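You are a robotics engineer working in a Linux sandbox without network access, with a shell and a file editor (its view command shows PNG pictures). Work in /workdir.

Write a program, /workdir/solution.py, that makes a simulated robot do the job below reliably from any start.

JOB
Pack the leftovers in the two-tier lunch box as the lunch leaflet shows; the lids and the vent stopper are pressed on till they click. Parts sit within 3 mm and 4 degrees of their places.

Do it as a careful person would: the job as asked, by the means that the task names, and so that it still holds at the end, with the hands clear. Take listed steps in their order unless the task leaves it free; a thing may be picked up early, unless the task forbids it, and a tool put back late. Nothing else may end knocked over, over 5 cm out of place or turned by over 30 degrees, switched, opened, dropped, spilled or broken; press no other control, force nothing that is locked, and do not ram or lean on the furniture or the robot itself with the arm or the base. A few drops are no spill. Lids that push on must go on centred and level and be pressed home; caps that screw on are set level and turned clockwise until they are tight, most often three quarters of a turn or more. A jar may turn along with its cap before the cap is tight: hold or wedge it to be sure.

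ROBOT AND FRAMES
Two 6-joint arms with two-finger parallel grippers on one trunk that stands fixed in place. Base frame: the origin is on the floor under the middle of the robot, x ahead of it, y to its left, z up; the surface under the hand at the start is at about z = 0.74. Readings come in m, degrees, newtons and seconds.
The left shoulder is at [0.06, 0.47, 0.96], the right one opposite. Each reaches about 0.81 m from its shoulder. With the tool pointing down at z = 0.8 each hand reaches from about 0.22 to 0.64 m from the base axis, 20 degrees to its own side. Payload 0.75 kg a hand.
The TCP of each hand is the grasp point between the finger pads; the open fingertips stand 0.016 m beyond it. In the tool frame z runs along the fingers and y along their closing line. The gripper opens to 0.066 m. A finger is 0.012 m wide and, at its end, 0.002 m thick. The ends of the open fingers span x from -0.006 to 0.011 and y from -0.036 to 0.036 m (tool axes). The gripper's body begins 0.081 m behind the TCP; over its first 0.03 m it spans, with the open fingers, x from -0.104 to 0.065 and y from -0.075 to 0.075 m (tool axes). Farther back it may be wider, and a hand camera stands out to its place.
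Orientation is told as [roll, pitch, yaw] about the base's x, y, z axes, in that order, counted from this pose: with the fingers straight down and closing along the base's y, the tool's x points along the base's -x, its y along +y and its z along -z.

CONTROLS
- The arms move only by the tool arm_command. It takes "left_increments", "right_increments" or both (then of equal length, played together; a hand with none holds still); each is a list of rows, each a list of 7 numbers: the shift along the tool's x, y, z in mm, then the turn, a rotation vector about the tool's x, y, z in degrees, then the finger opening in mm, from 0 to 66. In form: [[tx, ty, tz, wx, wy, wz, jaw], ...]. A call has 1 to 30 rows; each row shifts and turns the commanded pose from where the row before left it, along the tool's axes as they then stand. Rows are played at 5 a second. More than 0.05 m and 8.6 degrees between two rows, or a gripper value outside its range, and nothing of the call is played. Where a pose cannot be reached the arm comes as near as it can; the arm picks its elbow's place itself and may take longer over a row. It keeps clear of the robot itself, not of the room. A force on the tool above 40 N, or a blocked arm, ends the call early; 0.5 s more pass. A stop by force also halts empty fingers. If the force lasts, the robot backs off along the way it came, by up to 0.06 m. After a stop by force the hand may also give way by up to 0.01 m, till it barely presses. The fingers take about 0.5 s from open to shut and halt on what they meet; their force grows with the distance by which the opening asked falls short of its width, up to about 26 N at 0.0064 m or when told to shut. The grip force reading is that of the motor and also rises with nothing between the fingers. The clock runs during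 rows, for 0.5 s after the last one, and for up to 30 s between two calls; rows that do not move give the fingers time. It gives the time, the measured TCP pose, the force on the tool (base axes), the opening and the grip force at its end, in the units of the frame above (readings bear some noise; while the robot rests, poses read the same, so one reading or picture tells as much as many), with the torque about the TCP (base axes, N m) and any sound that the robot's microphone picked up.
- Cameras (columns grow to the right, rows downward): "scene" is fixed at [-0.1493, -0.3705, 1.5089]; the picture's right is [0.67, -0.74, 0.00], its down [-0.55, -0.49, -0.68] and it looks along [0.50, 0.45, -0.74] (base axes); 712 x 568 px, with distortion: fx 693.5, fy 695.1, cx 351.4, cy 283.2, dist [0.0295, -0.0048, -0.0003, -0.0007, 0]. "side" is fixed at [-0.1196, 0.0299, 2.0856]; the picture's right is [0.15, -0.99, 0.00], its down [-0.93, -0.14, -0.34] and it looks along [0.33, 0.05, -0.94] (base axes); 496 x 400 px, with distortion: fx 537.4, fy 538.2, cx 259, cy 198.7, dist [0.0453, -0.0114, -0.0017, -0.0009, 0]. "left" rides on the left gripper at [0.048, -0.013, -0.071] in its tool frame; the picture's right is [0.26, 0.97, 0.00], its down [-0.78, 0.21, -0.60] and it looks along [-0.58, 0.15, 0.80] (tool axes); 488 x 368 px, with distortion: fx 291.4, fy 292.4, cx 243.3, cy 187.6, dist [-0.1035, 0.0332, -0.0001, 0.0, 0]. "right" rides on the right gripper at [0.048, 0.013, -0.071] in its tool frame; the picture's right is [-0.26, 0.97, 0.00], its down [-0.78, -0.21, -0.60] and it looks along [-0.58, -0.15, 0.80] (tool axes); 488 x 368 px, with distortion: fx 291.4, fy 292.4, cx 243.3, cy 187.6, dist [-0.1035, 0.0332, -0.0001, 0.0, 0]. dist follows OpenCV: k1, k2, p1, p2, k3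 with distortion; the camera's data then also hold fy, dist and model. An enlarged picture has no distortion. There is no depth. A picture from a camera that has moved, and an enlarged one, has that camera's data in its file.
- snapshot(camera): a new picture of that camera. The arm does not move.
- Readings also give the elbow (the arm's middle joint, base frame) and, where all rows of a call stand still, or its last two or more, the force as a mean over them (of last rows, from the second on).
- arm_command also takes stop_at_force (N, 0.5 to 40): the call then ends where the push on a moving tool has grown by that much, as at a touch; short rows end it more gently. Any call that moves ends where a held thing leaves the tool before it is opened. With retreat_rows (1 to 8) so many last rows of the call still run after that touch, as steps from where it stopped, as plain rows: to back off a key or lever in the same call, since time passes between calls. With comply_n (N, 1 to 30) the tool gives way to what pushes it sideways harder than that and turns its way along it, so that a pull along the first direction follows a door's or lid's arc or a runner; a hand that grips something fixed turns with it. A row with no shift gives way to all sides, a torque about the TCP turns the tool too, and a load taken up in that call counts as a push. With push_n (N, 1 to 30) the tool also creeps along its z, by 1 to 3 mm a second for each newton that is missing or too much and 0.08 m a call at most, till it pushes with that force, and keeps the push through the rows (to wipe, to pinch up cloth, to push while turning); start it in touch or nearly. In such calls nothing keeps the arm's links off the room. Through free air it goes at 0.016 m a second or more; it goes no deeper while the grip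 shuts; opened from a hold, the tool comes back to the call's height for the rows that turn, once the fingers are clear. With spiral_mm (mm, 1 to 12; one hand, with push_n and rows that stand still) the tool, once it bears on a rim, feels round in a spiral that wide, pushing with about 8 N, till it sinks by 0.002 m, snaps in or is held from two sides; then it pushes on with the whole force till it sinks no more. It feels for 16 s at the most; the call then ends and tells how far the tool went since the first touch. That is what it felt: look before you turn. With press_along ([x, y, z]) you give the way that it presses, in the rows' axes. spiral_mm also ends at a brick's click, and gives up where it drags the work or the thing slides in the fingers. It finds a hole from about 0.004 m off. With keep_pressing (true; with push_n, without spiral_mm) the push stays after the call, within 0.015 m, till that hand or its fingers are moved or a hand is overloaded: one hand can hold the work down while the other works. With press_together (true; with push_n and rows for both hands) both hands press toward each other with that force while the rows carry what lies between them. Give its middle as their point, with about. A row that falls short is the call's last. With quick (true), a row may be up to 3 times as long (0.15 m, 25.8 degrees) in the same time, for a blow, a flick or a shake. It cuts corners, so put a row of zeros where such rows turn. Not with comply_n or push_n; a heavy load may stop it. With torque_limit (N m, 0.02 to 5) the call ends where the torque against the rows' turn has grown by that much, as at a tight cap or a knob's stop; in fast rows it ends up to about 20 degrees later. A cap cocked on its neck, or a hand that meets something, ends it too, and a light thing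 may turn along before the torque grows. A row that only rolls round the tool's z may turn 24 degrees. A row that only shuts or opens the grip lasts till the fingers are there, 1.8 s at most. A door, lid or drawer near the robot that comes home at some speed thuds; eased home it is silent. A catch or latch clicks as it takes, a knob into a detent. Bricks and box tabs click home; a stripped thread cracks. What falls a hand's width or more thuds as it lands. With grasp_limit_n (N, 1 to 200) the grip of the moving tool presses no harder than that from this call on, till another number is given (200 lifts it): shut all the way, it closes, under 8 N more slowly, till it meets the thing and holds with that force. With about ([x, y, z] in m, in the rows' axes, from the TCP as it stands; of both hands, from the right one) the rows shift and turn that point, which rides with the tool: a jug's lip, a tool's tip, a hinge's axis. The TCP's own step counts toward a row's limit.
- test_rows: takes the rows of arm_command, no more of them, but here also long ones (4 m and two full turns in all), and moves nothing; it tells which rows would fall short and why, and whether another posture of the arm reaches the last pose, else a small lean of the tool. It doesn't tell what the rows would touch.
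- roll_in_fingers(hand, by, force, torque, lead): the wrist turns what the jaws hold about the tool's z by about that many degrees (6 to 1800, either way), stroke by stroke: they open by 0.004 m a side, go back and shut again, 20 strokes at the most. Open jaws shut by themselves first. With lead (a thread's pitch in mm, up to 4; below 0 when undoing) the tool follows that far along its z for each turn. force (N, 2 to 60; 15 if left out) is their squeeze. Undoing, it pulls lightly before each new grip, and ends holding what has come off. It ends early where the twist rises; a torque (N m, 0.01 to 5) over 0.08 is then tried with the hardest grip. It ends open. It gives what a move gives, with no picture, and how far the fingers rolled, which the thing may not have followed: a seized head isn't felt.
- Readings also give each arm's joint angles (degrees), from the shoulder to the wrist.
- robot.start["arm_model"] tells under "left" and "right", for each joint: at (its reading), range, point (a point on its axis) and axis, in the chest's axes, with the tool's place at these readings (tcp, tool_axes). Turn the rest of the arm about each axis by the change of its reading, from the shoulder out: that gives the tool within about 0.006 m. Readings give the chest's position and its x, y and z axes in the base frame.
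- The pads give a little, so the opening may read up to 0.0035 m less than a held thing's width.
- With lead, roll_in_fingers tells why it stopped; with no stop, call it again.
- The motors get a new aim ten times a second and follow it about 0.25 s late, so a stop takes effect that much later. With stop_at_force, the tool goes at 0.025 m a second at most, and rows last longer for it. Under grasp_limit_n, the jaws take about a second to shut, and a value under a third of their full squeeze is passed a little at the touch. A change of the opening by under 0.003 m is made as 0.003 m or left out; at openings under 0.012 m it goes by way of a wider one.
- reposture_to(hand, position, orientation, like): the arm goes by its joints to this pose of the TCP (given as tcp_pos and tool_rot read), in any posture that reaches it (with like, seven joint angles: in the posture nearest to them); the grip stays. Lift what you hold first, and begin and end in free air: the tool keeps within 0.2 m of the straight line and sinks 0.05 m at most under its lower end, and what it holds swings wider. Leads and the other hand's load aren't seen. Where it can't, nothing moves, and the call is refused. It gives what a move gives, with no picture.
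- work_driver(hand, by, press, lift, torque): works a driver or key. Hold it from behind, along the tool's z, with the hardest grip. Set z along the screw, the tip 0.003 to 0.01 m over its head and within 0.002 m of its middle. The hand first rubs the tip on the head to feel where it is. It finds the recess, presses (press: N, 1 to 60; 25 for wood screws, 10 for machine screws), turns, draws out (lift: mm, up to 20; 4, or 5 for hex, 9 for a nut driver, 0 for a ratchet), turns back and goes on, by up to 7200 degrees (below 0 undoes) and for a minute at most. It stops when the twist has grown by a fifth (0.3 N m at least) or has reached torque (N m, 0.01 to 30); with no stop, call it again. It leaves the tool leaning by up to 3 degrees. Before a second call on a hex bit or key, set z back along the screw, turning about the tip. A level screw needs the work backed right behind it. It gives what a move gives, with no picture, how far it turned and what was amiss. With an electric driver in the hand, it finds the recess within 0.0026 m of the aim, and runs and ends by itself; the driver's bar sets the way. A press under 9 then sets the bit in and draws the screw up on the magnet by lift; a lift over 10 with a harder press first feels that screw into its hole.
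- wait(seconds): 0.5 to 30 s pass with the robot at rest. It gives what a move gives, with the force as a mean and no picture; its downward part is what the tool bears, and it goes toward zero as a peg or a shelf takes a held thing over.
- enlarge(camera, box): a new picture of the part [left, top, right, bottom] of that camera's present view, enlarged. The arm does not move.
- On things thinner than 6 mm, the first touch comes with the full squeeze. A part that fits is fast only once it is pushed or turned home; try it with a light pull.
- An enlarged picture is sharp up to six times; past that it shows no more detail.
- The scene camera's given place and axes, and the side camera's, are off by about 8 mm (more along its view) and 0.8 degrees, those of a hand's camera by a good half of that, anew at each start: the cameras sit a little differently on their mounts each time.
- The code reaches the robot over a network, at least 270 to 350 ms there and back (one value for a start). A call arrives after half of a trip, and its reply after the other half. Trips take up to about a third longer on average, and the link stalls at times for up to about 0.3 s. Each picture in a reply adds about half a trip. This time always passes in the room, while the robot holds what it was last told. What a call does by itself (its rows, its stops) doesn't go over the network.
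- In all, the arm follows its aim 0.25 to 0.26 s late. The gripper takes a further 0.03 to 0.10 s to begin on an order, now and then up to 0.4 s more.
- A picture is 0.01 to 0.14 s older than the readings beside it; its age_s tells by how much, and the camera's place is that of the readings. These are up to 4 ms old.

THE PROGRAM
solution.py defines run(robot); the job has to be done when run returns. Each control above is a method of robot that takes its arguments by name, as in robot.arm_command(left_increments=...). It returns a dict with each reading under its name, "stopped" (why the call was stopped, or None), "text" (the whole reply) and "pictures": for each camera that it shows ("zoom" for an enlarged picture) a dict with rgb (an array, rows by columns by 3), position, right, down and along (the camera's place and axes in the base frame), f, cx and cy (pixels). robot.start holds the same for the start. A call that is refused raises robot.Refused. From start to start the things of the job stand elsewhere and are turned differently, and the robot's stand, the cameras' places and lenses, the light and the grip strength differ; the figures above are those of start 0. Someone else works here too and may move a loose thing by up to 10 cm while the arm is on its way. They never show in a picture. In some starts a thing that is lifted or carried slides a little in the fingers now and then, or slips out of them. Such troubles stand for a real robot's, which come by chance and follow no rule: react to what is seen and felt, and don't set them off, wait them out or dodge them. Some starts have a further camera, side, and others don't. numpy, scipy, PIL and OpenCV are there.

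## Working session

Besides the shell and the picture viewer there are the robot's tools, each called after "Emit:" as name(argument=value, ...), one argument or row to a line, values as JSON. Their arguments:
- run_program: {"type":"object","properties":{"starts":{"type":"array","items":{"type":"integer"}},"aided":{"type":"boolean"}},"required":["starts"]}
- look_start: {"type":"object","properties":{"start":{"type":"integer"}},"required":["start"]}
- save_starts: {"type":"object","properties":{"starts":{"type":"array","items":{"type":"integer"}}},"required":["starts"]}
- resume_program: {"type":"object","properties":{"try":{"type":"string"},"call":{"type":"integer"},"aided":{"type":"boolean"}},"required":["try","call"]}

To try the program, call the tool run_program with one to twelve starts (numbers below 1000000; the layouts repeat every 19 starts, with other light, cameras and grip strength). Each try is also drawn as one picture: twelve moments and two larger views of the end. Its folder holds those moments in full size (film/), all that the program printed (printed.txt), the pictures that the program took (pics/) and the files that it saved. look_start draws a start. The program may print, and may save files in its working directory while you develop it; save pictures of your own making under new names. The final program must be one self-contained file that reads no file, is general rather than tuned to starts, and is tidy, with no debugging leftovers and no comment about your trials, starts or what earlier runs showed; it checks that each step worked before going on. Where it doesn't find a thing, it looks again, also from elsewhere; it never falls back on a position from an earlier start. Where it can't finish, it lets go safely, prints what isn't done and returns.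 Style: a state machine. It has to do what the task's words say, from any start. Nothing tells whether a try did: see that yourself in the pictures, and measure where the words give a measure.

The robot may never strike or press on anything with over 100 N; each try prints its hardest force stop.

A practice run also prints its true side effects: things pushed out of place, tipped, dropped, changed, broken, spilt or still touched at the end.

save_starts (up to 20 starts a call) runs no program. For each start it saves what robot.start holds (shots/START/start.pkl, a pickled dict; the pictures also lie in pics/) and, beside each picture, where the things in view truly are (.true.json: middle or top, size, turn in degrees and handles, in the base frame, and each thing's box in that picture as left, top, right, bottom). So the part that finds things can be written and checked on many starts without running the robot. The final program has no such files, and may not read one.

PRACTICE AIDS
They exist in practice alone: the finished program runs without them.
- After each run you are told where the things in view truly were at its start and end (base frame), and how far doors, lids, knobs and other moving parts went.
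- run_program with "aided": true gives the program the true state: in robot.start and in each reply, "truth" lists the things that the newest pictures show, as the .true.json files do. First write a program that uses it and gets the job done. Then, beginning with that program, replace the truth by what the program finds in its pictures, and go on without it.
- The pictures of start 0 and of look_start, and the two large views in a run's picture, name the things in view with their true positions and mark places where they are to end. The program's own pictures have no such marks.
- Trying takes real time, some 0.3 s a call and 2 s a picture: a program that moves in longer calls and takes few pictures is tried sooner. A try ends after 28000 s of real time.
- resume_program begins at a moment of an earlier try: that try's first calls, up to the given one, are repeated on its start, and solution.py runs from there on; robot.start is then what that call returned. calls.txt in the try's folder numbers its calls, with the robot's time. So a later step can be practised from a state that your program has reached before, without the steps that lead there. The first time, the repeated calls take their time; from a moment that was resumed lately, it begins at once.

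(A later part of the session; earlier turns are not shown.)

```bash
cd /workdir && cat src/30_shapes.py; cat dev/j.py dev/a1.py dev/rec.py
```

```text
# ---------------------------------------------------------------- shapes (sizes are given in mm)

def rings(*profile, count=32):
    """Points of a round body from (radius, height) pairs."""
    angles = np.arange(count) * 2 * np.pi / count
    return MM * np.vstack([np.c_[r * np.cos(angles), r * np.sin(angles), np.full(count, z)] for r, z in profile])


def block(length, width, bottom, top, corner=0.1):
    """Points of an upright block with rounded corners."""
    arcs = rings((1000, 0), (1000, 0), count=16) @ turn(UP * np.pi / 16).T
    points = arcs * corner + np.sign(arcs) * (length / 2 - corner, width / 2 - corner, 0)
    points[:, 2] = np.repeat((bottom, top), 16)
    return points * MM


def ball(radius, height):
    angles = np.linspace(-80, 80, 13) * DEG
    return rings(*zip(radius * np.cos(angles), height / 2 * (1 + np.sin(angles))))


def lump(contour, *profile):
    """Points of a body from its contour and (scale, height) pairs."""
    return MM * np.vstack([np.c_[np.multiply(contour, scale), np.full(len(contour), z)] for scale, z in profile])


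def basin(length, width, floor, top, wall):
    """Walls and bottom of an open box. The bottom is set low, since fingers may come near it."""
    return [block(length, width, floor - 6, floor - FLOOR_SLACK / MM),
            *(block(wall, width, 0, top) + (side * (length - wall) / 2 * MM, 0, 0) for side in (1, -1)),
            *(block(length, wall, 0, top) + (0, side * (width - wall) / 2 * MM, 0) for side in (1, -1))]


def finger(gap, side, lengths=(0, 38), play=0.0):
    """Corners of a finger in the tool frame, at some lengths behind its tip."""
    return MM * np.array([(x, side * (gap / 2 / MM + y), 16 - h) for h in lengths
                          for x in (-1.0 - 0.325 * h, 9.3 + 0.206 * h)
                          for y in (0.083 * h - 0.15, 0.1 + 0.424 * h + play)])


def carriage(gap, side):
    return MM * np.array([(x, side * (gap / 2 / MM + y), z) for x in (0, 26) for y in (6, 36) for z in (-34, -50)])


def hand_points(gap):
    """Points on the hand in the tool frame, and the room that each of them needs."""
    fingers = np.vstack([finger(gap, side, range(0, 52, 2), 1.2) for side in (1, -1)])
    body = [(x, y, -81) for x in np.linspace(-104, 65, 7) for y in np.linspace(-75, 75, 7)]
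    body += [(x, y, -125) for x in (-104, -20, 65) for y in (-75, 0, 75)] + [(55, 20, -66), (55, -20, -66)]
    rest = np.vstack([carriage(gap, 1), carriage(gap, -1), np.multiply(body, MM), rings((60, -200), count=8)])
    return np.vstack([fingers, rest]), np.r_[np.zeros(len(fingers)), np.full(len(rest), 4 * MM)]


FLOOR_SLACK = 4 * MM
TIP = np.array([4.0, 0.0, 16.0]) * MM  # midway between the ends of the fingers, in the tool frame
DIRECTIONS = np.vstack([UP, -UP, rings(*((1000 * np.cos(a), 1000 * np.sin(a)) for a in np.arange(-2, 3) * 30 * DEG),
                                       count=16)])
SLIGHT, STEEP = (0, 10, 20), (0, 10, 20, 28, 36, 44)


class Hold:
    """How a kind of thing is gripped: its width, the squeeze in N, and tool poses in the thing's frame."""

    def __init__(self, width, squeeze, centre, depth, pitches, rolls=(0,), yaws=(0,), lowest=2.0, sway=0.0):
        self.width, self.squeeze, self.grips = width * MM, squeeze, []
        self.sway = sway * DEG  # how far it may tilt in the fingers, where that can be seen
        pitches, rolls = (sorted({a * sign for a in angles for sign in (1, -1)}) for angles in (pitches, rolls))
        for angles in product(yaws, pitches, rolls):
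            self.add(centre, depth, tool_rotation(*np.radians(angles)), lowest)

    def add(self, centre, depth, rotation, lowest=2.0):
        """The fingers end depth beyond the centre, but stay lowest above the underside."""
        tips = np.vstack([finger(self.width + 6 * MM, side, (0,)) for side in (1, -1)]) - TIP
        spare = centre[2] - lowest + (tips @ rotation[2]).min() / MM
        reach = UP * min(depth, spare / -rotation[2, 2]) * MM
        self.grips.append(pose(np.multiply(centre, MM) + rotation @ (reach - TIP), rotation))


class Kind:
    """Look and size of one kind of thing. Its frame stands on the middle of its underside."""

    def __init__(self, name, colour, parts, period=None, roughness=0.1, solids=None, floor=None, hold=None,
                 lying=False, crest=-1):
        self.name, self.colour, self.hold = name, colour, hold
        self.parts = parts if isinstance(parts, list) else [parts]  # convex bodies that show in its colour
        self.points = np.vstack(self.parts)
        self.period = period  # turn after which it looks the same; None if it is round
        self.roughness = roughness * MM  # how far its outline strays from the model
        self.crest = crest * MM  # height from which on its outline stands out from its shadow
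        self.floor = floor and floor * MM  # height at which things stand in it
        self.bodies = solids or self.parts  # convex bodies that make it up
        self.solids = [(points.min(0), points.max(0), (points @ DIRECTIONS.T).max(0)) for points in self.bodies]
        self.bulk = np.vstack(self.bodies)
        self.size = np.r_[2 * np.abs(self.bulk[:, :2]).max(0), self.bulk[:, 2].max()]
        self.middle = UP * self.size[2] / 2
        self.rests = [np.eye(4)]
        if lying:
            self.rests.append(pose((0, self.size[2] / 2, self.size[1] / 2), turn((np.pi / 2, 0, 0))))
        # Moves that leave it looking the same.
        self.twins = [flat_pose(0, 0, 0, yaw) for yaw in np.arange(0, 2 * np.pi - DEG, period or 15 * DEG)]
        if lying and period:
            self.twins += [twin @ pose(2 * self.middle, turn((np.pi, 0, 0))) for twin in self.twins]


class Thing:
    def __init__(self, kind, where):
        self.kind, self.pose = kind, where
        self.packed = False

    @property
    def middle(self):
        return apply(self.pose, self.kind.middle)

    @property
    def points(self):
        return apply(self.pose, self.kind.bulk)


# ---------------------------------------------------------------- the things of the job

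FIRM, GENTLE = 200, 4
FLANGE = MM * np.array([(x, side * y, z) for x in (59, 61.5) for side in (1, -1)
                        for y, z in ((7.8, 0), (10, 4.5), (10, 31.5), (7.8, 36))])
CHICKEN_CONTOUR = [(34.9, 0), (33.5, 7), (26.7, 12.8), (18.5, 18.3), (5.9, 19.3), (-6, 19.4), (-18.5, 18.3),
                   (-28.1, 13.5), (-32.4, 6.7), (-34.4, 0), (-34.4, -7.2), (-30.2, -14.5), (-19.7, -19.5),
                   (-6.4, -20.8), (5.9, -19.2), (16.9, -16.7), (26.3, -12.6), (33.3, -6.9)]
SHEET = MM * np.array([(x, y, z) for x, z in ((0, 4), (148, 261)) for y in (-210, 210)])
SHEET_FOOT = block(195, 420, 0, 3) + (97.5 * MM, 0, 0)

LOWER_TIER = Kind("lower tier", "teal", block(196, 130, 0, 54, 7), np.pi, 0.3, basin(196, 130, 4, 54, 2.5), 4,
                  crest=53)
UPPER_TIER = Kind("upper tier", "cream", block(196, 130, 6, 54, 7), np.pi, 0.3, basin(196, 130, 8.5, 54, 2.5), 8.5,
                  Hold(2.5, FIRM, (0, 63.75, 36), 3, SLIGHT, yaws=(0, 180), sway=3), crest=53)
BOX_LID = Kind("lid", "teal", block(196, 130, 9, 12, 2), np.pi, 0.2,
               [block(196, 130, 0, 12), block(70, 22, 12, 30), rings((8.5, 30), (8.5, 36.5))],
               hold=Hold(22, FIRM, (0, 0, 20), 5, SLIGHT, lowest=14.5, sway=2))
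DIVIDER = Kind("divider", "orange", [block(122, 3, 0, 36), FLANGE, FLANGE * (-1, 1, 1)], np.pi, 0.3,
               hold=Hold(3, FIRM, (-28, 0, 22), 3, SLIGHT, sway=1), lying=True)
CHICKEN = Kind("chicken piece", "roast", lump(CHICKEN_CONTOUR, (0.75, 0), (1, 7), (1, 14), (0.8, 19), (0.5, 22)),
               2 * np.pi, 0.45, hold=Hold(40, GENTLE, (-2, -0.6, 10.5), 6, SLIGHT, (0, 7, 14, 17, 24), (0, 180)))
SPINACH = Kind("spinach clump", "green", rings((11, 0), (15, 4), (16.5, 10), (14.5, 14), (8, 16)), roughness=0.8,
               hold=Hold(33, GENTLE, (0, 0, 8), 5, STEEP, (0, 7), lowest=3))
RICE = Kind("rice ball", "rice", rings((15, 0), (19, 6), (20.8, 14), (20.5, 22), (15, 29.5), (8, 32)), roughness=0.7,
            hold=Hold(42, GENTLE, (0, 0, 17), 4, STEEP, (0, 7)))
POT = Kind("sauce pot", "sauce", rings((17.8, 25.9), (17.8, 26)), solids=[rings((19, 0), (19, 26))],
           hold=Hold(38, 7, (0, 0, 18), 2, STEEP))
POT_LID = Kind("pot lid", "pink", rings((22.5, 0), (22.5, 11)), hold=Hold(45, 7, (0, 0, 6), 3, STEEP))
CUP = Kind("fluted cup", "yellow", rings((24.5, 22.9), (24.5, 23)), roughness=0.3, solids=[rings((17.5, 0), (24.5, 23))],
           hold=Hold(49, GENTLE, (0, 0, 21), 6, STEEP))
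PLUM = Kind("plum", "purple", ball(15.3, 30), hold=Hold(31, GENTLE, (0, 0, 15), 3, STEEP))
STOPPER = Kind("vent stopper", "orange", [rings((10.5, 7.5), (10.5, 18), (9.5, 19)), rings((3.6, 0), (5, 2), (5, 8))],
               hold=Hold(21, 7, (0, 0, 13), 3, STEEP, lowest=8.5), lying=True)
TRAY = Kind("tray", "plain", block(319, 289, 6, 10, 17), np.pi, 1.0, basin(319, 289, 4, 10, 9), 4)
MAT = Kind("mat", "plain", block(322, 300, 6, 10, 17), np.pi, 1.0, basin(322, 300, 4, 10, 9), 4)
LEAFLET = Kind("leaflet", "plain", [SHEET, SHEET_FOOT], 2 * np.pi, 1.0, [np.vstack([SHEET, SHEET_FOOT])])
DECK = Kind("deck", "black", block(344, 1200, 0, 833))

# What lies on its side is stood up with the tool leaning one way before and the other way after.
for lean in (38 * DEG, 52 * DEG):
    for side in (1, -1):
        STOPPER.hold.add((0, 0, 13), 3, tool_rotation(0.0, side * lean), 8.5)
        DIVIDER.hold.add((60.25, side * (2.9 + 5.2 * np.cos(lean)), 22), 0, tool_rotation(np.pi / 2, side * lean))
import os, traceback
os.makedirs('ov',exist_ok=True)
KN={'lower lunch box tier':LOWER_TIER,'upper lunch box tier':UPPER_TIER,'divider':DIVIDER,'leftover chicken piece':CHICKEN,'leftover spinach clump':SPINACH,'rice ball':RICE,'sauce pot':POT,'fluted cup':CUP,'small plum':PLUM}
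def fmt(d): return '(%.1f %.1f %.1f|%.1f %.1f %.1f)'%(*(d[:3]*1e3),*(d[3:]/DEG))
def overlay(v,things,name,scale=1.5):
    im=(v.rgb[:,:,::-1]**.8*255).astype(np.uint8).copy()
    im=cv2.resize(im,None,fx=scale,fy=scale,interpolation=cv2.INTER_CUBIC)
    for t in things:
        if t.kind in (DECK,LEAFLET): continue
        for p in outline(v,t.kind,t.pose,6)[1]:
            if abs(p).max()<2000: cv2.circle(im,tuple(int(round(x)) for x in ((p+.5)*scale-.5)*8),7,(0,0,255) if t is not v.arm.load else (255,0,0),-1,cv2.LINE_AA,3)
    cv2.putText(im,name,(3,14),0,.5,(0,0,0),3); cv2.putText(im,name,(3,14),0,.5,(255,255,255),1)
    cv2.imwrite('ov/%s.jpg'%name.split()[0],im,[1,88])
def wrapm(cls,name,after):
    old=getattr(cls,name); static=isinstance(cls.__dict__[name],staticmethod)
    def new(*a,**k):
        r=old(*a,**k); after(r,*a,**k); return r
    new.__name__=name
    setattr(cls,name,staticmethod(new) if static else new)
J=[None]
def after_look(r,eyes):
    arm=eyes.arm; v=eyes.views[-1]; n=eyes.robot.n; job=J[0]
    overlay(v,eyes.scene.things+([arm.load] if arm.load else []),'%04d %s %s'%(n,job.state_name,job.thing.kind.name if job.thing else ''))
    d=difference(arm.chain(v.q+arm.joint_error(arm.surveyed,v.load))[0],arm.true_tool(v.q))
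    S=[s for s in eyes.sightings if s.view is v and s.visible>10]
    mine=[s for s in S if s.thing is job.thing or s.thing.packed and s.thing.kind in (LOWER_TIER,UPPER_TIER,BOX_LID) or s.agreeing()<.5*s.visible]
    dbg('  look',n,'cal',fmt(d),'box',fmt(eyes.beliefs[-1].offset),' '.join('%s:%d/%d'%(s.thing.kind.name[:3],s.agreeing(),s.visible) for s in mine),'+%d'%(len(S)-len(mine)))
    if arm.load and job.leg.last:
        t=arm.load; t.pose=arm.true_tool(v.q)@arm.held; dbg('    est',rel(job),truth_rel(job))
wrapm(Eyes,'look',after_look)
def rel(job):
    r=inverse(job.box.pose)@job.thing.pose; return '%s yaw %.1f tilt %.1f'%(np.round(r[:3,3]*1e3,1),wrap(yaw_of(r),np.pi/2)/DEG,tilt_of(r)/DEG)
def after_load(r,eyes,view):
    a=view.arm; dbg('  load q%.2f seen%.2f'%r,fmt(difference(inverse(J[0].leg.grip),a.held)),'gap %.1f'%(a.gap*1e3))
wrapm(Eyes,'fit_load',after_load)
wrapm(Arm,'push',lambda r,arm,q,forces: dbg('  push',arm.robot.n,forces,fmt(difference(arm.true_tool(q),arm.tool)),'z %.1f'%(arm.tool[2,3]*1e3),'F',arm.force))
wrapm(Arm,'settle',lambda r,arm,target,*a,**k: dbg('  settle',arm.robot.n,fmt(difference(target,arm.tool)),'F',arm.force))
def after_take(r,arm,reply):
    if reply.get('stopped'): dbg('  STOPPED',reply['stopped'])
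    extra=[l for l in reply['text'].split('\n') if not l.startswith(('time_s','left_','right_','chest','left joints','right joints'))]
    if extra and J[0]: dbg('  TEXT',arm.robot.n,extra)
wrapm(Arm,'take',after_take)
def truth_rel(job):
    tr=job.robot.truth or []; t=job.thing
    for b in tr:
        if b['name']=='lower lunch box tier': job.true_box=b
    b=getattr(job,'true_box',None)
    c=[u for u in tr if KN.get(u['name']) is t.kind]
    if not b or not c: return ''
    u=min(c,key=lambda u:norm(np.array(u['centre'])-t.middle)); B=flat_pose(*b['centre'][:2],TABLE_Z,b['yaw']*DEG)
    if B[:3,0]@job.box.pose[:3,0]<0: B=B@flat_pose(0,0,0,np.pi)
    return 'TRUE %s yaw %.0f tilt %s box %s'%(np.round(apply(inverse(B),[*u['centre'][:2],u['centre'][2]-t.kind.size[2]/2])*1e3,1),wrap(u['yaw']*DEG-yaw_of(B),np.pi/2)/DEG,u['tilt'],b['centre'][:2])
def drive(job,state,stop=None):
    while state:
        job.state_name=state.__name__; t0=_time.time(); c0=_time.process_time()
        dbg('>',state.__name__,job.step.kind.name if job.todo else '','call',job.robot.n,'t=%.0f'%(t0-job.robot.t0))
        if stop and stop(job): return
        nxt=state()
        if state.__name__=='plan' and job.leg: l=job.leg; tool=job.destination()@l.grip; dbg('  leg',l.arm.side,'last' if l.last else 'relay','cost %.1f'%l.cost,'pick',angles_of((job.thing.pose@l.twin@l.grip)[:3,:3]),'place',tool[:3,3],angles_of(tool[:3,:3]),'open %.0f'%(l.opening*1e3),'cpu %.1f'%(_time.process_time()-c0))
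        if state.__name__=='grasp': dbg('  gap %.1f'%(job.leg.arm.gap*1e3),job.robot.log[-1][2][job.leg.arm.side+'_gripper_force'])
        if state.__name__=='set_down': a=job.leg.arm; dbg('  down',fmt(difference(job.destination()@inverse(a.held),a.tool)),'F',a.force)
        if state.__name__ in('check','recheck'): dbg('  RESULT',job.thing.kind.name,rel(job),truth_rel(job))
        state=nxt
def exp(robot):
    job=J[0]=Job(robot); job.todo=[STEPS[i] for i in (0,7,8,9,11,17,18)]
    drive(job,job.survey)
import pickle, time as _time
class Recorder:
    def __init__(s,robot):
        s._r=robot; s.start=robot.start; s.Refused=robot.Refused; s.log=[]; s.n=0; s.truth=robot.start.get('truth'); s.t0=_time.time()
    def __getattr__(s,name):
        def call(**k):
            r=getattr(s._r,name)(**k); s.n+=1
            if r.get('truth'): s.truth=r['truth']
            s.log.append((name,k,{a:b for a,b in r.items() if a!='pictures'},bool(r.get('pictures'))))
            return r
        return call
    def save(s): pickle.dump((s.start,s.log),open('log.pkl','wb'))
LOGF=open('dev.txt','w')
def dbg(*a):
    print(*a,file=LOGF,flush=True)
np.set_printoptions(precision=2,suppress=True,linewidth=220)
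def run(robot):
    robot=Recorder(robot)
    try: exp(robot)
    finally: robot.save()
```

```bash
cd /workdir && cat src/40_vision.py src/50_survey.py
```

```text
# ---------------------------------------------------------------- seeing

# For each colour, the ranges of hue (degrees), saturation and brightness: score 0, 1, 1, 0 at the four marks.
ANY = (-999, -998, 998, 999)
COLOURS = {
    "teal": ((140, 160, 200, 215), (0.12, 0.35, 2, 3), (0.03, 0.08, 2, 3)),
    "cream": ((34, 39, 90, 120), (0.03, 0.08, 0.28, 0.42), (0.25, 0.4, 2, 3)),
    "orange": ((5, 14, 28, 35), (0.48, 0.62, 2, 3), (0.1, 0.2, 2, 3)),
    "roast": ((5, 18, 39, 44), (0.3, 0.66, 2, 3), (0.05, 0.12, 2, 3)),
    "green": ((45, 58, 120, 150), (0.05, 0.2, 2, 3), (0.02, 0.06, 0.55, 0.8)),
    "rice": ((28, 36, 65, 90), (0.035, 0.1, 0.28, 0.42), (0.12, 0.25, 2, 3)),
    "sauce": ((38, 43, 65, 80), (0.2, 0.42, 2, 3), (0.25, 0.45, 2, 3)),
    "yellow": ((36, 43, 62, 75), (0.45, 0.62, 2, 3), (0.18, 0.32, 2, 3)),
    "pink": ((-55, -40, -8, 2), (0.25, 0.45, 2, 3), (0.15, 0.3, 2, 3)),
    "purple": ((-70, -45, 0, 14), (0.12, 0.28, 2, 3), (0.02, 0.06, 0.5, 0.7)),
    "plain": (ANY, (-2, -1, 0.15, 0.36), (0.12, 0.25, 2, 3)),
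    "black": (ANY, ANY, (-2, -1, 0.15, 0.45)),
}
GAMMA = 2.2
OVEREXPOSED = {
    "cream": (ANY, (-2, -1, 0.1, 0.2), (0.86, 0.94, 2, 3)),
    "orange": ((5, 14, 50, 58), (0.5, 0.65, 2, 3), (0.93, 0.97, 2, 3)),
}


def sample(image, pixels, outside=0.0):
    pixels = np.asarray(pixels, np.float32)
    return cv2.remap(image, pixels[..., 0], pixels[..., 1], cv2.INTER_LINEAR, borderValue=outside)


def white_balance(pictures):
    """Gains that make the commonest near-grey of the pictures neutral."""
    pixels = np.vstack([picture["rgb"][::2, ::2].reshape(-1, 3) for picture in pictures]).astype(float)
    pixels = np.log(pixels[(pixels.max(1) < 245) & (pixels.min(1) > 60)])
    edges = np.arange(-0.18, 0.181, 0.006)
    counts = np.histogram2d(pixels[:, 0] - pixels[:, 1], pixels[:, 2] - pixels[:, 1], (edges, edges))[0]
    red, blue = np.unravel_index(ndimage.gaussian_filter(counts, 2).argmax(), counts.shape)
    return np.exp(-np.array([edges[red] + 0.003, 0.0, edges[blue] + 0.003])).astype(np.float32)


class View:
    """A picture of a hand camera, with the arm's readings at the time."""

    def __init__(self, arm, picture, things=()):
        self.arm, self.gap, self.things = arm, arm.gap, things
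        self.rgb = cv2.GaussianBlur(picture["rgb"].astype(np.float32) / 255, (0, 0), 0.7)
        self.light = cv2.GaussianBlur((picture["rgb"].astype(np.float32) / 255) ** GAMMA, (0, 0), 0.7)
        self.focus, self.middle = picture["f"], np.array([picture["cx"], picture["cy"]])
        self.q = arm.solve(camera_pose(picture) @ inverse(arm.mount), arm.q)
        self.load = arm.gravity(self.q)
        self.jitter = np.zeros(6)
        self.scores, self.known = {}, (None, None)
        self.hidden = np.zeros(self.rgb.shape[:2], np.float32)

    def hide_fingers(self):
        mount = inverse(self.arm.mount @ small_pose(self.arm.error[10:]))
        for sign in (1, -1):
            for part in (finger(self.gap, sign, (0, 70)), carriage(self.gap, sign)):
                self.cover(self.pixels(apply(mount, part)), 2)

    def cover(self, pixels, margin):
        hull = cv2.convexHull(np.clip(pixels, -9000, 9000).round().astype(np.int32))
        cv2.fillConvexPoly(self.hidden, hull, 1.0)
        cv2.polylines(self.hidden, [hull], True, 1.0, 2 * margin)

    def blocked(self, points, own):
        """Which points of the thing own lie behind other things."""
        behind = np.zeros(len(points), bool)
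        for thing in self.things:
            if thing is own:
                continue
            ends = apply(inverse(thing.pose), np.vstack([points, self.camera[:3, 3]]))
            low, high, heights = ends.min(0), ends.max(0), ends @ DIRECTIONS.T
            rise = heights[-1] - heights[:-1] + 1e-12
            for least, most, offsets in thing.kind.solids:
                if np.all(least < high) and np.all(most > low):
                    crossing = (offsets - heights[:-1]) / rise
                    enters, leaves = np.where(rise < 0, crossing, -9).max(1), np.where(rise > 0, crossing, 1).min(1)
                    behind |= (enters > 0.02) & (enters < leaves)
        return behind

    @property
    def camera(self):
        key = self.arm.error.tobytes() + self.jitter.tobytes()
        if key != self.known[0]:
            self.known = key, displaced(self.arm.true_camera(self.q, self.load, self.arm.error), self.jitter)
        return self.known[1]

    def pixels(self, local):
        return self.middle + self.focus * local[..., :2] / np.maximum(local[..., 2:], 1e-3)

    def project(self, points):
        return self.pixels(apply(inverse(self.camera), points))

    @cached_property
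    def hsv(self):
        # A channel that is nearly clipped says little about the cast, and bright colours come out paler.
        gains = 1 + (self.arm.balance - 1) * np.clip((1 - self.rgb) / 0.15, 0, 1)
        hue, saturation, value = cv2.split(cv2.cvtColor(self.rgb * gains, cv2.COLOR_RGB2HSV))
        return (hue + 90) % 360 - 90, saturation / (1.55 - 0.8 * value), value

    def score(self, colour):
        if colour not in self.scores:
            scores = [np.prod([np.interp(channel, marks, (0, 1, 1, 0)) for channel, marks in zip(self.hsv, ranges)], 0)
                      for ranges in (COLOURS[colour], OVEREXPOSED.get(colour)) if ranges]
            self.scores[colour] = np.max(scores, 0).astype(np.float32)
        return self.scores[colour]


def outline(view, kind, where, spacing=4.0):
    """Model points along the outline of a thing in a view, with their pixels and outward normals."""
    hulls, found = [], [np.empty((0, 8))]
    for points in kind.parts:
        local = apply(inverse(view.camera) @ where, points)
        if local[:, 2].min() < 0.015:
            continue
        pixels = view.pixels(local)
        hull = cv2.convexHull(pixels.astype(np.float32), returnPoints=False).ravel()
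        following = np.roll(hull, -1)
        sides = pixels[following] - pixels[hull]
        lengths = np.linalg.norm(sides, axis=1) + 1e-9
        normals = sides[:, ::-1] * (1, -1) / lengths[:, None]
        ends = np.cumsum(lengths)
        count = int(np.clip(ends[-1] / spacing, 24, 300))
        marks = (np.arange(count) + 0.5) * ends[-1] / count
        side = np.searchsorted(ends, marks)
        share = (1 - (ends[side] - marks) / lengths[side])[:, None]
        model = points[hull[side]] * (1 - share) + points[following[side]] * share
        found.append(np.c_[model, view.project(apply(where, model)), normals[side], np.full(count, len(hulls))])
        hulls.append((normals, (normals * pixels[hull]).sum(1)))
    found = np.vstack(found)
    for index, (normals, offsets) in enumerate(hulls):
        found = found[(found[:, 7] == index) | ((found[:, 3:5] @ normals.T - offsets).max(1) > 1.5)]
    found = found[found[:, 2] > kind.crest]
    return found[:, :3], found[:, 3:5], found[:, 5:7]


class Sighting:
    """The edges of one thing in one view, sought within reach pixels of where it is expected."""

    def __init__(self, view, thing, reach):
        self.view, self.thing, self.swell = view, thing, 0.0
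        points, pixels, normals = outline(view, thing.kind, thing.pose)
        width = int(max(4, reach))
        steps = np.arange(-2 * reach - width, 2 * reach + width + 1) / 2
        lines = pixels[:, None] + steps[:, None] * normals[:, None]
        self.seen, self.visible = 0.0, 0
        self.points, self.normals, self.offsets = points[:0], normals[:0], np.empty(0)
        hidden = sample(view.hidden, lines, 1.0) > 0.1 if len(points) else np.True_
        if hidden.all():
            return
        profile = sample(view.score(thing.kind.colour), lines)
        sums = np.cumsum(profile, 1)
        drop = (2 * sums[:, width:-width] - sums[:, :-2 * width] - sums[:, 2 * width:]) / width
        drop[ndimage.maximum_filter1d(hidden, 7, 1)[:, width:-width]] = 0
        best = width + (drop * np.exp(-0.5 * (steps[width:-width] / reach) ** 2)).argmax(1)
        rows = np.arange(len(points))
        strength = drop[rows, best - width]
        # The colours tell which edge it is; the steepest change of the picture tells just where it lies.
        slope = np.linalg.norm(np.gradient(sample(view.light, lines), axis=1), axis=2)
        near = slope.astype(float) ** 4 * np.exp(-0.5 * ((steps - steps[best, None] - 0.25) / 1.0) ** 2) + 1e-30
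        shift = (near * steps).sum(1) / near.sum(1)
        visible = ~hidden[:, len(steps) // 2 - 3:len(steps) // 2 + 4].any(1)
        visible &= ~view.blocked(apply(thing.pose, points), thing)
        good = visible & (strength > 0.25)
        self.seen, self.visible = visible.mean(), visible.sum()
        self.points, self.normals = points[good], normals[good]
        self.offsets = (pixels[good] * normals[good]).sum(1) + shift[good]

    def misses(self):
        """Distance of each edge from the outline in pixels, the edge's place, and its pixels per metre there."""
        view = self.view
        world = apply(self.thing.pose, self.points)
        local = apply(inverse(view.camera), world)
        slant = (local[:, :2] * self.normals).sum(1) / local[:, 2]
        gradient = (np.c_[self.normals, -slant] * (view.focus / local[:, 2:])) @ view.camera[:3, :3].T
        return (view.pixels(local) * self.normals).sum(1) - self.offsets + self.swell, world, gradient

    def noise(self, gradient, blur=1.0):
        return np.hypot(0.5 * blur, self.thing.kind.roughness * np.linalg.norm(gradient, axis=1).mean())

    def agreeing(self):
        """How many of the visible places on the outline have their edge close by."""
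        if not len(self.points):
            return 0
        miss, _, gradient = self.misses()
        noise = self.noise(gradient)
        return int((np.abs(miss - self.swell + np.clip(self.swell, -2 * noise, 2 * noise)) < 2.5 * noise).sum())


def displaced(a, twist):
    """Pose a, shifted and turned about its own origin along the base axes."""
    return pose(a[:3, 3] + twist[:3], turn(twist[3:]) @ a[:3, :3])


class Belief:
    """By how much some things that move as one may be off their poses, along and about the axes of a frame."""

    def __init__(self, things, spread, frame=None):
        self.expected = {thing: thing.pose for thing in things}
        self.spread, self.offset = spread, np.zeros(6)
        self.frame = pose(things[0].middle) if frame is None else frame

    def move(self, step):
        self.offset = self.offset + step
        for thing, expected in self.expected.items():
            thing.pose = self.frame @ small_pose(self.offset) @ inverse(self.frame) @ expected


JITTER = np.r_[[0.3 * MM] * 3, [0.06 * DEG] * 3]


def adjust(sightings, beliefs, arms=(), blur=1.0, rounds=3):
    """Moves the things that have a belief, and the calibration of the arms, till the outlines lie on the edges."""
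    sightings = [s for s in sightings if len(s.points) > 3]
    views = [view for view in dict.fromkeys(s.view for s in sightings) if view.arm in arms]
    views = views if len(views) > 1 else []
    owners = {thing: belief for belief in beliefs for thing in belief.expected}
    columns, size = {}, 0
    for group, width in ((beliefs, 6), (arms, 16), (views, 6), (sightings, 1)):
        for member in group:
            columns[member] = np.arange(size, size + width)
            size += width
    for _ in range(rounds):
        spread, offset = np.ones(size), np.zeros(size)
        for belief in beliefs:
            spread[columns[belief]], offset[columns[belief]] = belief.spread, belief.offset
        for arm in arms:
            spread[columns[arm]], offset[columns[arm]] = arm.spread, arm.error - arm.expected
        for view in views:
            spread[columns[view]], offset[columns[view]] = JITTER, view.jitter
        levers = {view: view.arm.camera_levers(view.q, view.load) for view in {s.view for s in sightings}}
        normal, pull = np.zeros((size, size)), np.zeros(size)
        for s in sightings:
            miss, world, gradient = s.misses()
            noise = s.noise(gradient, blur)
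            spread[columns[s]], offset[columns[s]] = noise, s.swell
            parts = {s: np.ones((len(miss), 1))}
            if s.thing in owners:
                belief = owners[s.thing]
                pivot, axes = apply(belief.frame, belief.offset[:3]), belief.frame[:3, :3]
                parts[belief] = np.c_[gradient @ axes, np.cross(world - pivot, gradient) @ axes]
            moved = -np.c_[gradient, np.cross(world - s.view.camera[:3, 3], gradient)]
            if s.view in views:
                parts[s.view] = moved
            if s.view.arm in arms:
                parts[s.view.arm] = moved @ levers[s.view]
            jacobian, index = np.hstack(list(parts.values())), np.concatenate([columns[member] for member in parts])
            # Neighbouring edges err alike, so a long outline counts for less than its length.
            weight = min(1.0, 3 / np.sqrt(len(miss))) / (noise ** 2 + 0.5 * miss ** 2)
            normal[np.ix_(index, index)] += jacobian.T @ (jacobian * weight[:, None])
            pull[index] += jacobian.T @ (weight * miss)
        spread = np.maximum(spread, 1e-9)
        step = -spread * np.linalg.solve(normal * np.outer(spread, spread) + np.eye(size),
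                                         pull * spread + offset / spread)
        for belief in beliefs:
            belief.move(step[columns[belief]])
        for arm in arms:
            arm.error = arm.error + step[columns[arm]]
        for view in views:
            view.jitter += step[columns[view]]
        for s in sightings:
            s.swell += step[columns[s]][0]


def leeway(shift, height=0.0, yaw=0.0, tilt=0.0):
    """Spread of a pose from mm and degrees."""
    return np.r_[shift * MM, shift * MM, height * MM, tilt * DEG, tilt * DEG, yaw * DEG]


def agreement(sightings):
    """Share of the visible outline that lies on edges, and how many whole outlines are visible."""
    return (sum(s.agreeing() for s in sightings) / max(1, sum(s.visible for s in sightings)),
            sum(s.seen for s in sightings))


def fit(thing, views, spread, reaches=(12, 6, 3, 3), frame=None):
    """Draws a thing onto its edges and returns the agreement."""
    beliefs = [Belief([thing], spread, frame)]
    for reach in reaches:
        sightings = [Sighting(view, thing, reach) for view in views]
        adjust(sightings, beliefs, blur=max(1.0, reach / 3), rounds=2)
    return agreement(sightings)


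def patches(views, kind, rest, middle, radius, covers=()):
    """Places near middle where the views show a patch of a kind's colour and shape, the clearest first.

    The things in covers count as having that colour.
    """
    points = apply(rest, kind.points)
    size = np.ptp(points[:, :2], axis=0)
    cell = float(np.clip(np.sqrt(size.prod()) / 16, 2 * MM, 10 * MM))
    half = int(norm(size) / 2 / cell) + 5
    ticks = np.arange(-int(radius / cell) - half, int(radius / cell) + half + 1) * cell
    wide = np.linalg.norm(points[:, :2], axis=1)
    level = points[wide > 0.97 * wide.max(), 2]
    grid = np.stack(np.meshgrid(middle[0] + ticks, middle[1] + ticks, middle[2] + (level.mean() + level.max()) / 2),
                    -1)[:, :, 0]
    colour, weight = np.zeros((2, *grid.shape[:2]), np.float32)
    for view in views:
        ray = view.camera[:3, 3] - grid
        steep = np.clip(3 * (ray[..., 2] / np.linalg.norm(ray, axis=2) - 0.45), 0, 1).astype(np.float32)
        pixels = view.project(grid)
        clear = steep * (1 - sample(view.hidden, pixels, 1.0))
        colour += clear * sample(view.score(kind.colour), pixels)
        weight += clear
    known = (weight > 0.05).astype(np.float32)
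    colour = known * colour / np.maximum(weight, 0.05)
    for thing in covers:
        corners = (thing.points[:, :2] - grid[0, 0, :2]) / cell
        cv2.fillConvexPoly(colour, cv2.convexHull(corners.round().astype(np.int32)), 1.0)
    yaws = np.arange(0, np.pi, max(4 * DEG, 3 * cell / size.max())) if kind.period else np.zeros(1)
    responses = []
    for yaw in yaws:
        inner = np.zeros((2 * half + 1,) * 2, np.uint8)
        corners = (points @ turn(UP * yaw).T)[:, :2] / cell + half
        cv2.fillConvexPoly(inner, cv2.convexHull(corners.round().astype(np.int32)), 1)
        ring = cv2.dilate(inner, cv2.getStructuringElement(cv2.MORPH_ELLIPSE, (9, 9))) - inner
        means = []
        for mask in (inner, ring):
            kernel = (mask / mask.sum()).astype(np.float32)
            share = cv2.filter2D(known, -1, kernel)
            means.append((cv2.filter2D(colour, -1, kernel) / np.maximum(share, 0.01), share))
        responses.append((means[0][0] - means[1][0]) * np.clip(2 * np.minimum(means[0][1], means[1][1]) - 0.2, 0, 1))
    response = np.max(responses, 0)
    peak = (response == ndimage.maximum_filter(response, int(max(size.min(), 25 * MM) / cell) | 1)) & (response > 0.15)
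    peak &= np.linalg.norm(grid[..., :2] - middle[:2], axis=2) <= radius
    order = sorted(zip(*np.nonzero(peak)), key=lambda at: -response[at])
    return [flat_pose(*grid[at][:2], middle[2], yaws[np.argmax([r[at] for r in responses])]) @ rest for at in order]


# ---------------------------------------------------------------- calibration

TABLE_MIDDLE = np.array([0.45, 0.1, TABLE_Z + 3 * MM])
TABLE_RADIUS = 0.68


def calibrate_mount(arm, pictures):
    """Finds how the camera sits on the hand from the outline of the open fingers; tells whether it fits."""
    view = View(arm, dict(pictures[-1], rgb=np.max([picture["rgb"] for picture in pictures], 0)))
    fingers = Thing(Kind("fingers", "black", [finger(arm.gap, 1), finger(arm.gap, -1)]), arm.true_tool(view.q))
    firmness = 1 / np.r_[arm.ERROR_SPREAD[10:], 0.3] ** 2
    for depth in (0, -12 * MM, 12 * MM):
        arm.error[10:] = 0, 0, depth, 0, 0, 0
        for reach in (28, 24, 16, 10, 6, 4, 3, 3):
            sighting = Sighting(view, fingers, reach)
            for _ in range(3):
                miss, world, gradient = sighting.misses()
                moved = -np.c_[gradient, np.cross(world - view.camera[:3, 3], gradient)]
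                jacobian = np.c_[moved @ np.kron(np.eye(2), view.camera[:3, :3]), np.ones(len(miss))]
                weight = 0.3 / ((reach / 6) ** 2 + 0.5 * miss ** 2)
                step = -np.linalg.solve(jacobian.T @ (jacobian * weight[:, None]) + np.diag(firmness),
                                        jacobian.T @ (weight * miss) + firmness * np.r_[arm.error[10:], sighting.swell])
                arm.error[10:] += step[:6]
                sighting.swell += step[6]
        if sighting.agreeing() > 0.57 * sighting.visible:
            arm.expected[10:] = arm.error[10:]
            arm.spread[10:] = leeway(0.2, 0.3, 0.15, 0.1)
            return True
    return False


def landmarks_in(view):
    """Sightings of the small things that cannot be mistaken, even with the camera's place in doubt."""
    found = []
    for kind in (POT_LID, PLUM, SPINACH, CUP):
        for where in patches([view], kind, np.eye(4), TABLE_MIDDLE, TABLE_RADIUS)[:3]:
            thing = Thing(kind, where)
            quality, seen = fit(thing, [view], leeway(10, 10), (8, 4, 3))
            if quality > 0.7 and seen > 0.6 and abs(thing.pose[2, 3] - TABLE_MIDDLE[2]) < 35 * MM:
                found.append(Sighting(view, thing, 3))
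    return found


def rough_calibration(views):
    """Calibrates the arms view by view, matching the landmarks of each with those seen before."""
    beliefs, sightings = {}, []
    for view in views:
        fresh = landmarks_in(view)
        for s in fresh:
            ray = s.thing.pose[:3, 3] - view.camera[:3, 3]
            s.thing.pose = shifted(s.thing.pose, ray * (TABLE_MIDDLE[2] - s.thing.pose[2, 3]) / ray[2])
        pairs = [(s, thing, (thing.pose - s.thing.pose)[:2, 3]) for s in fresh for thing in beliefs
                 if thing.kind is s.thing.kind and norm((thing.pose - s.thing.pose)[:2, 3]) < 55 * MM]
        votes = [[(s, thing) for s, thing, other in pairs if norm(other - shift) < 18 * MM]
                 for shift in sorted((pair[2] for pair in pairs), key=norm)]
        for s, thing in max(votes, key=len, default=[]):
            s.thing = thing
        for s in fresh:
            beliefs.setdefault(s.thing, Belief([s.thing], leeway(100, 2)))
        sightings += fresh
        for blur in (20, 5, 1.5):
            adjust(sightings, list(beliefs.values()), {s.view.arm for s in sightings}, blur, 2)
    return sightings
```

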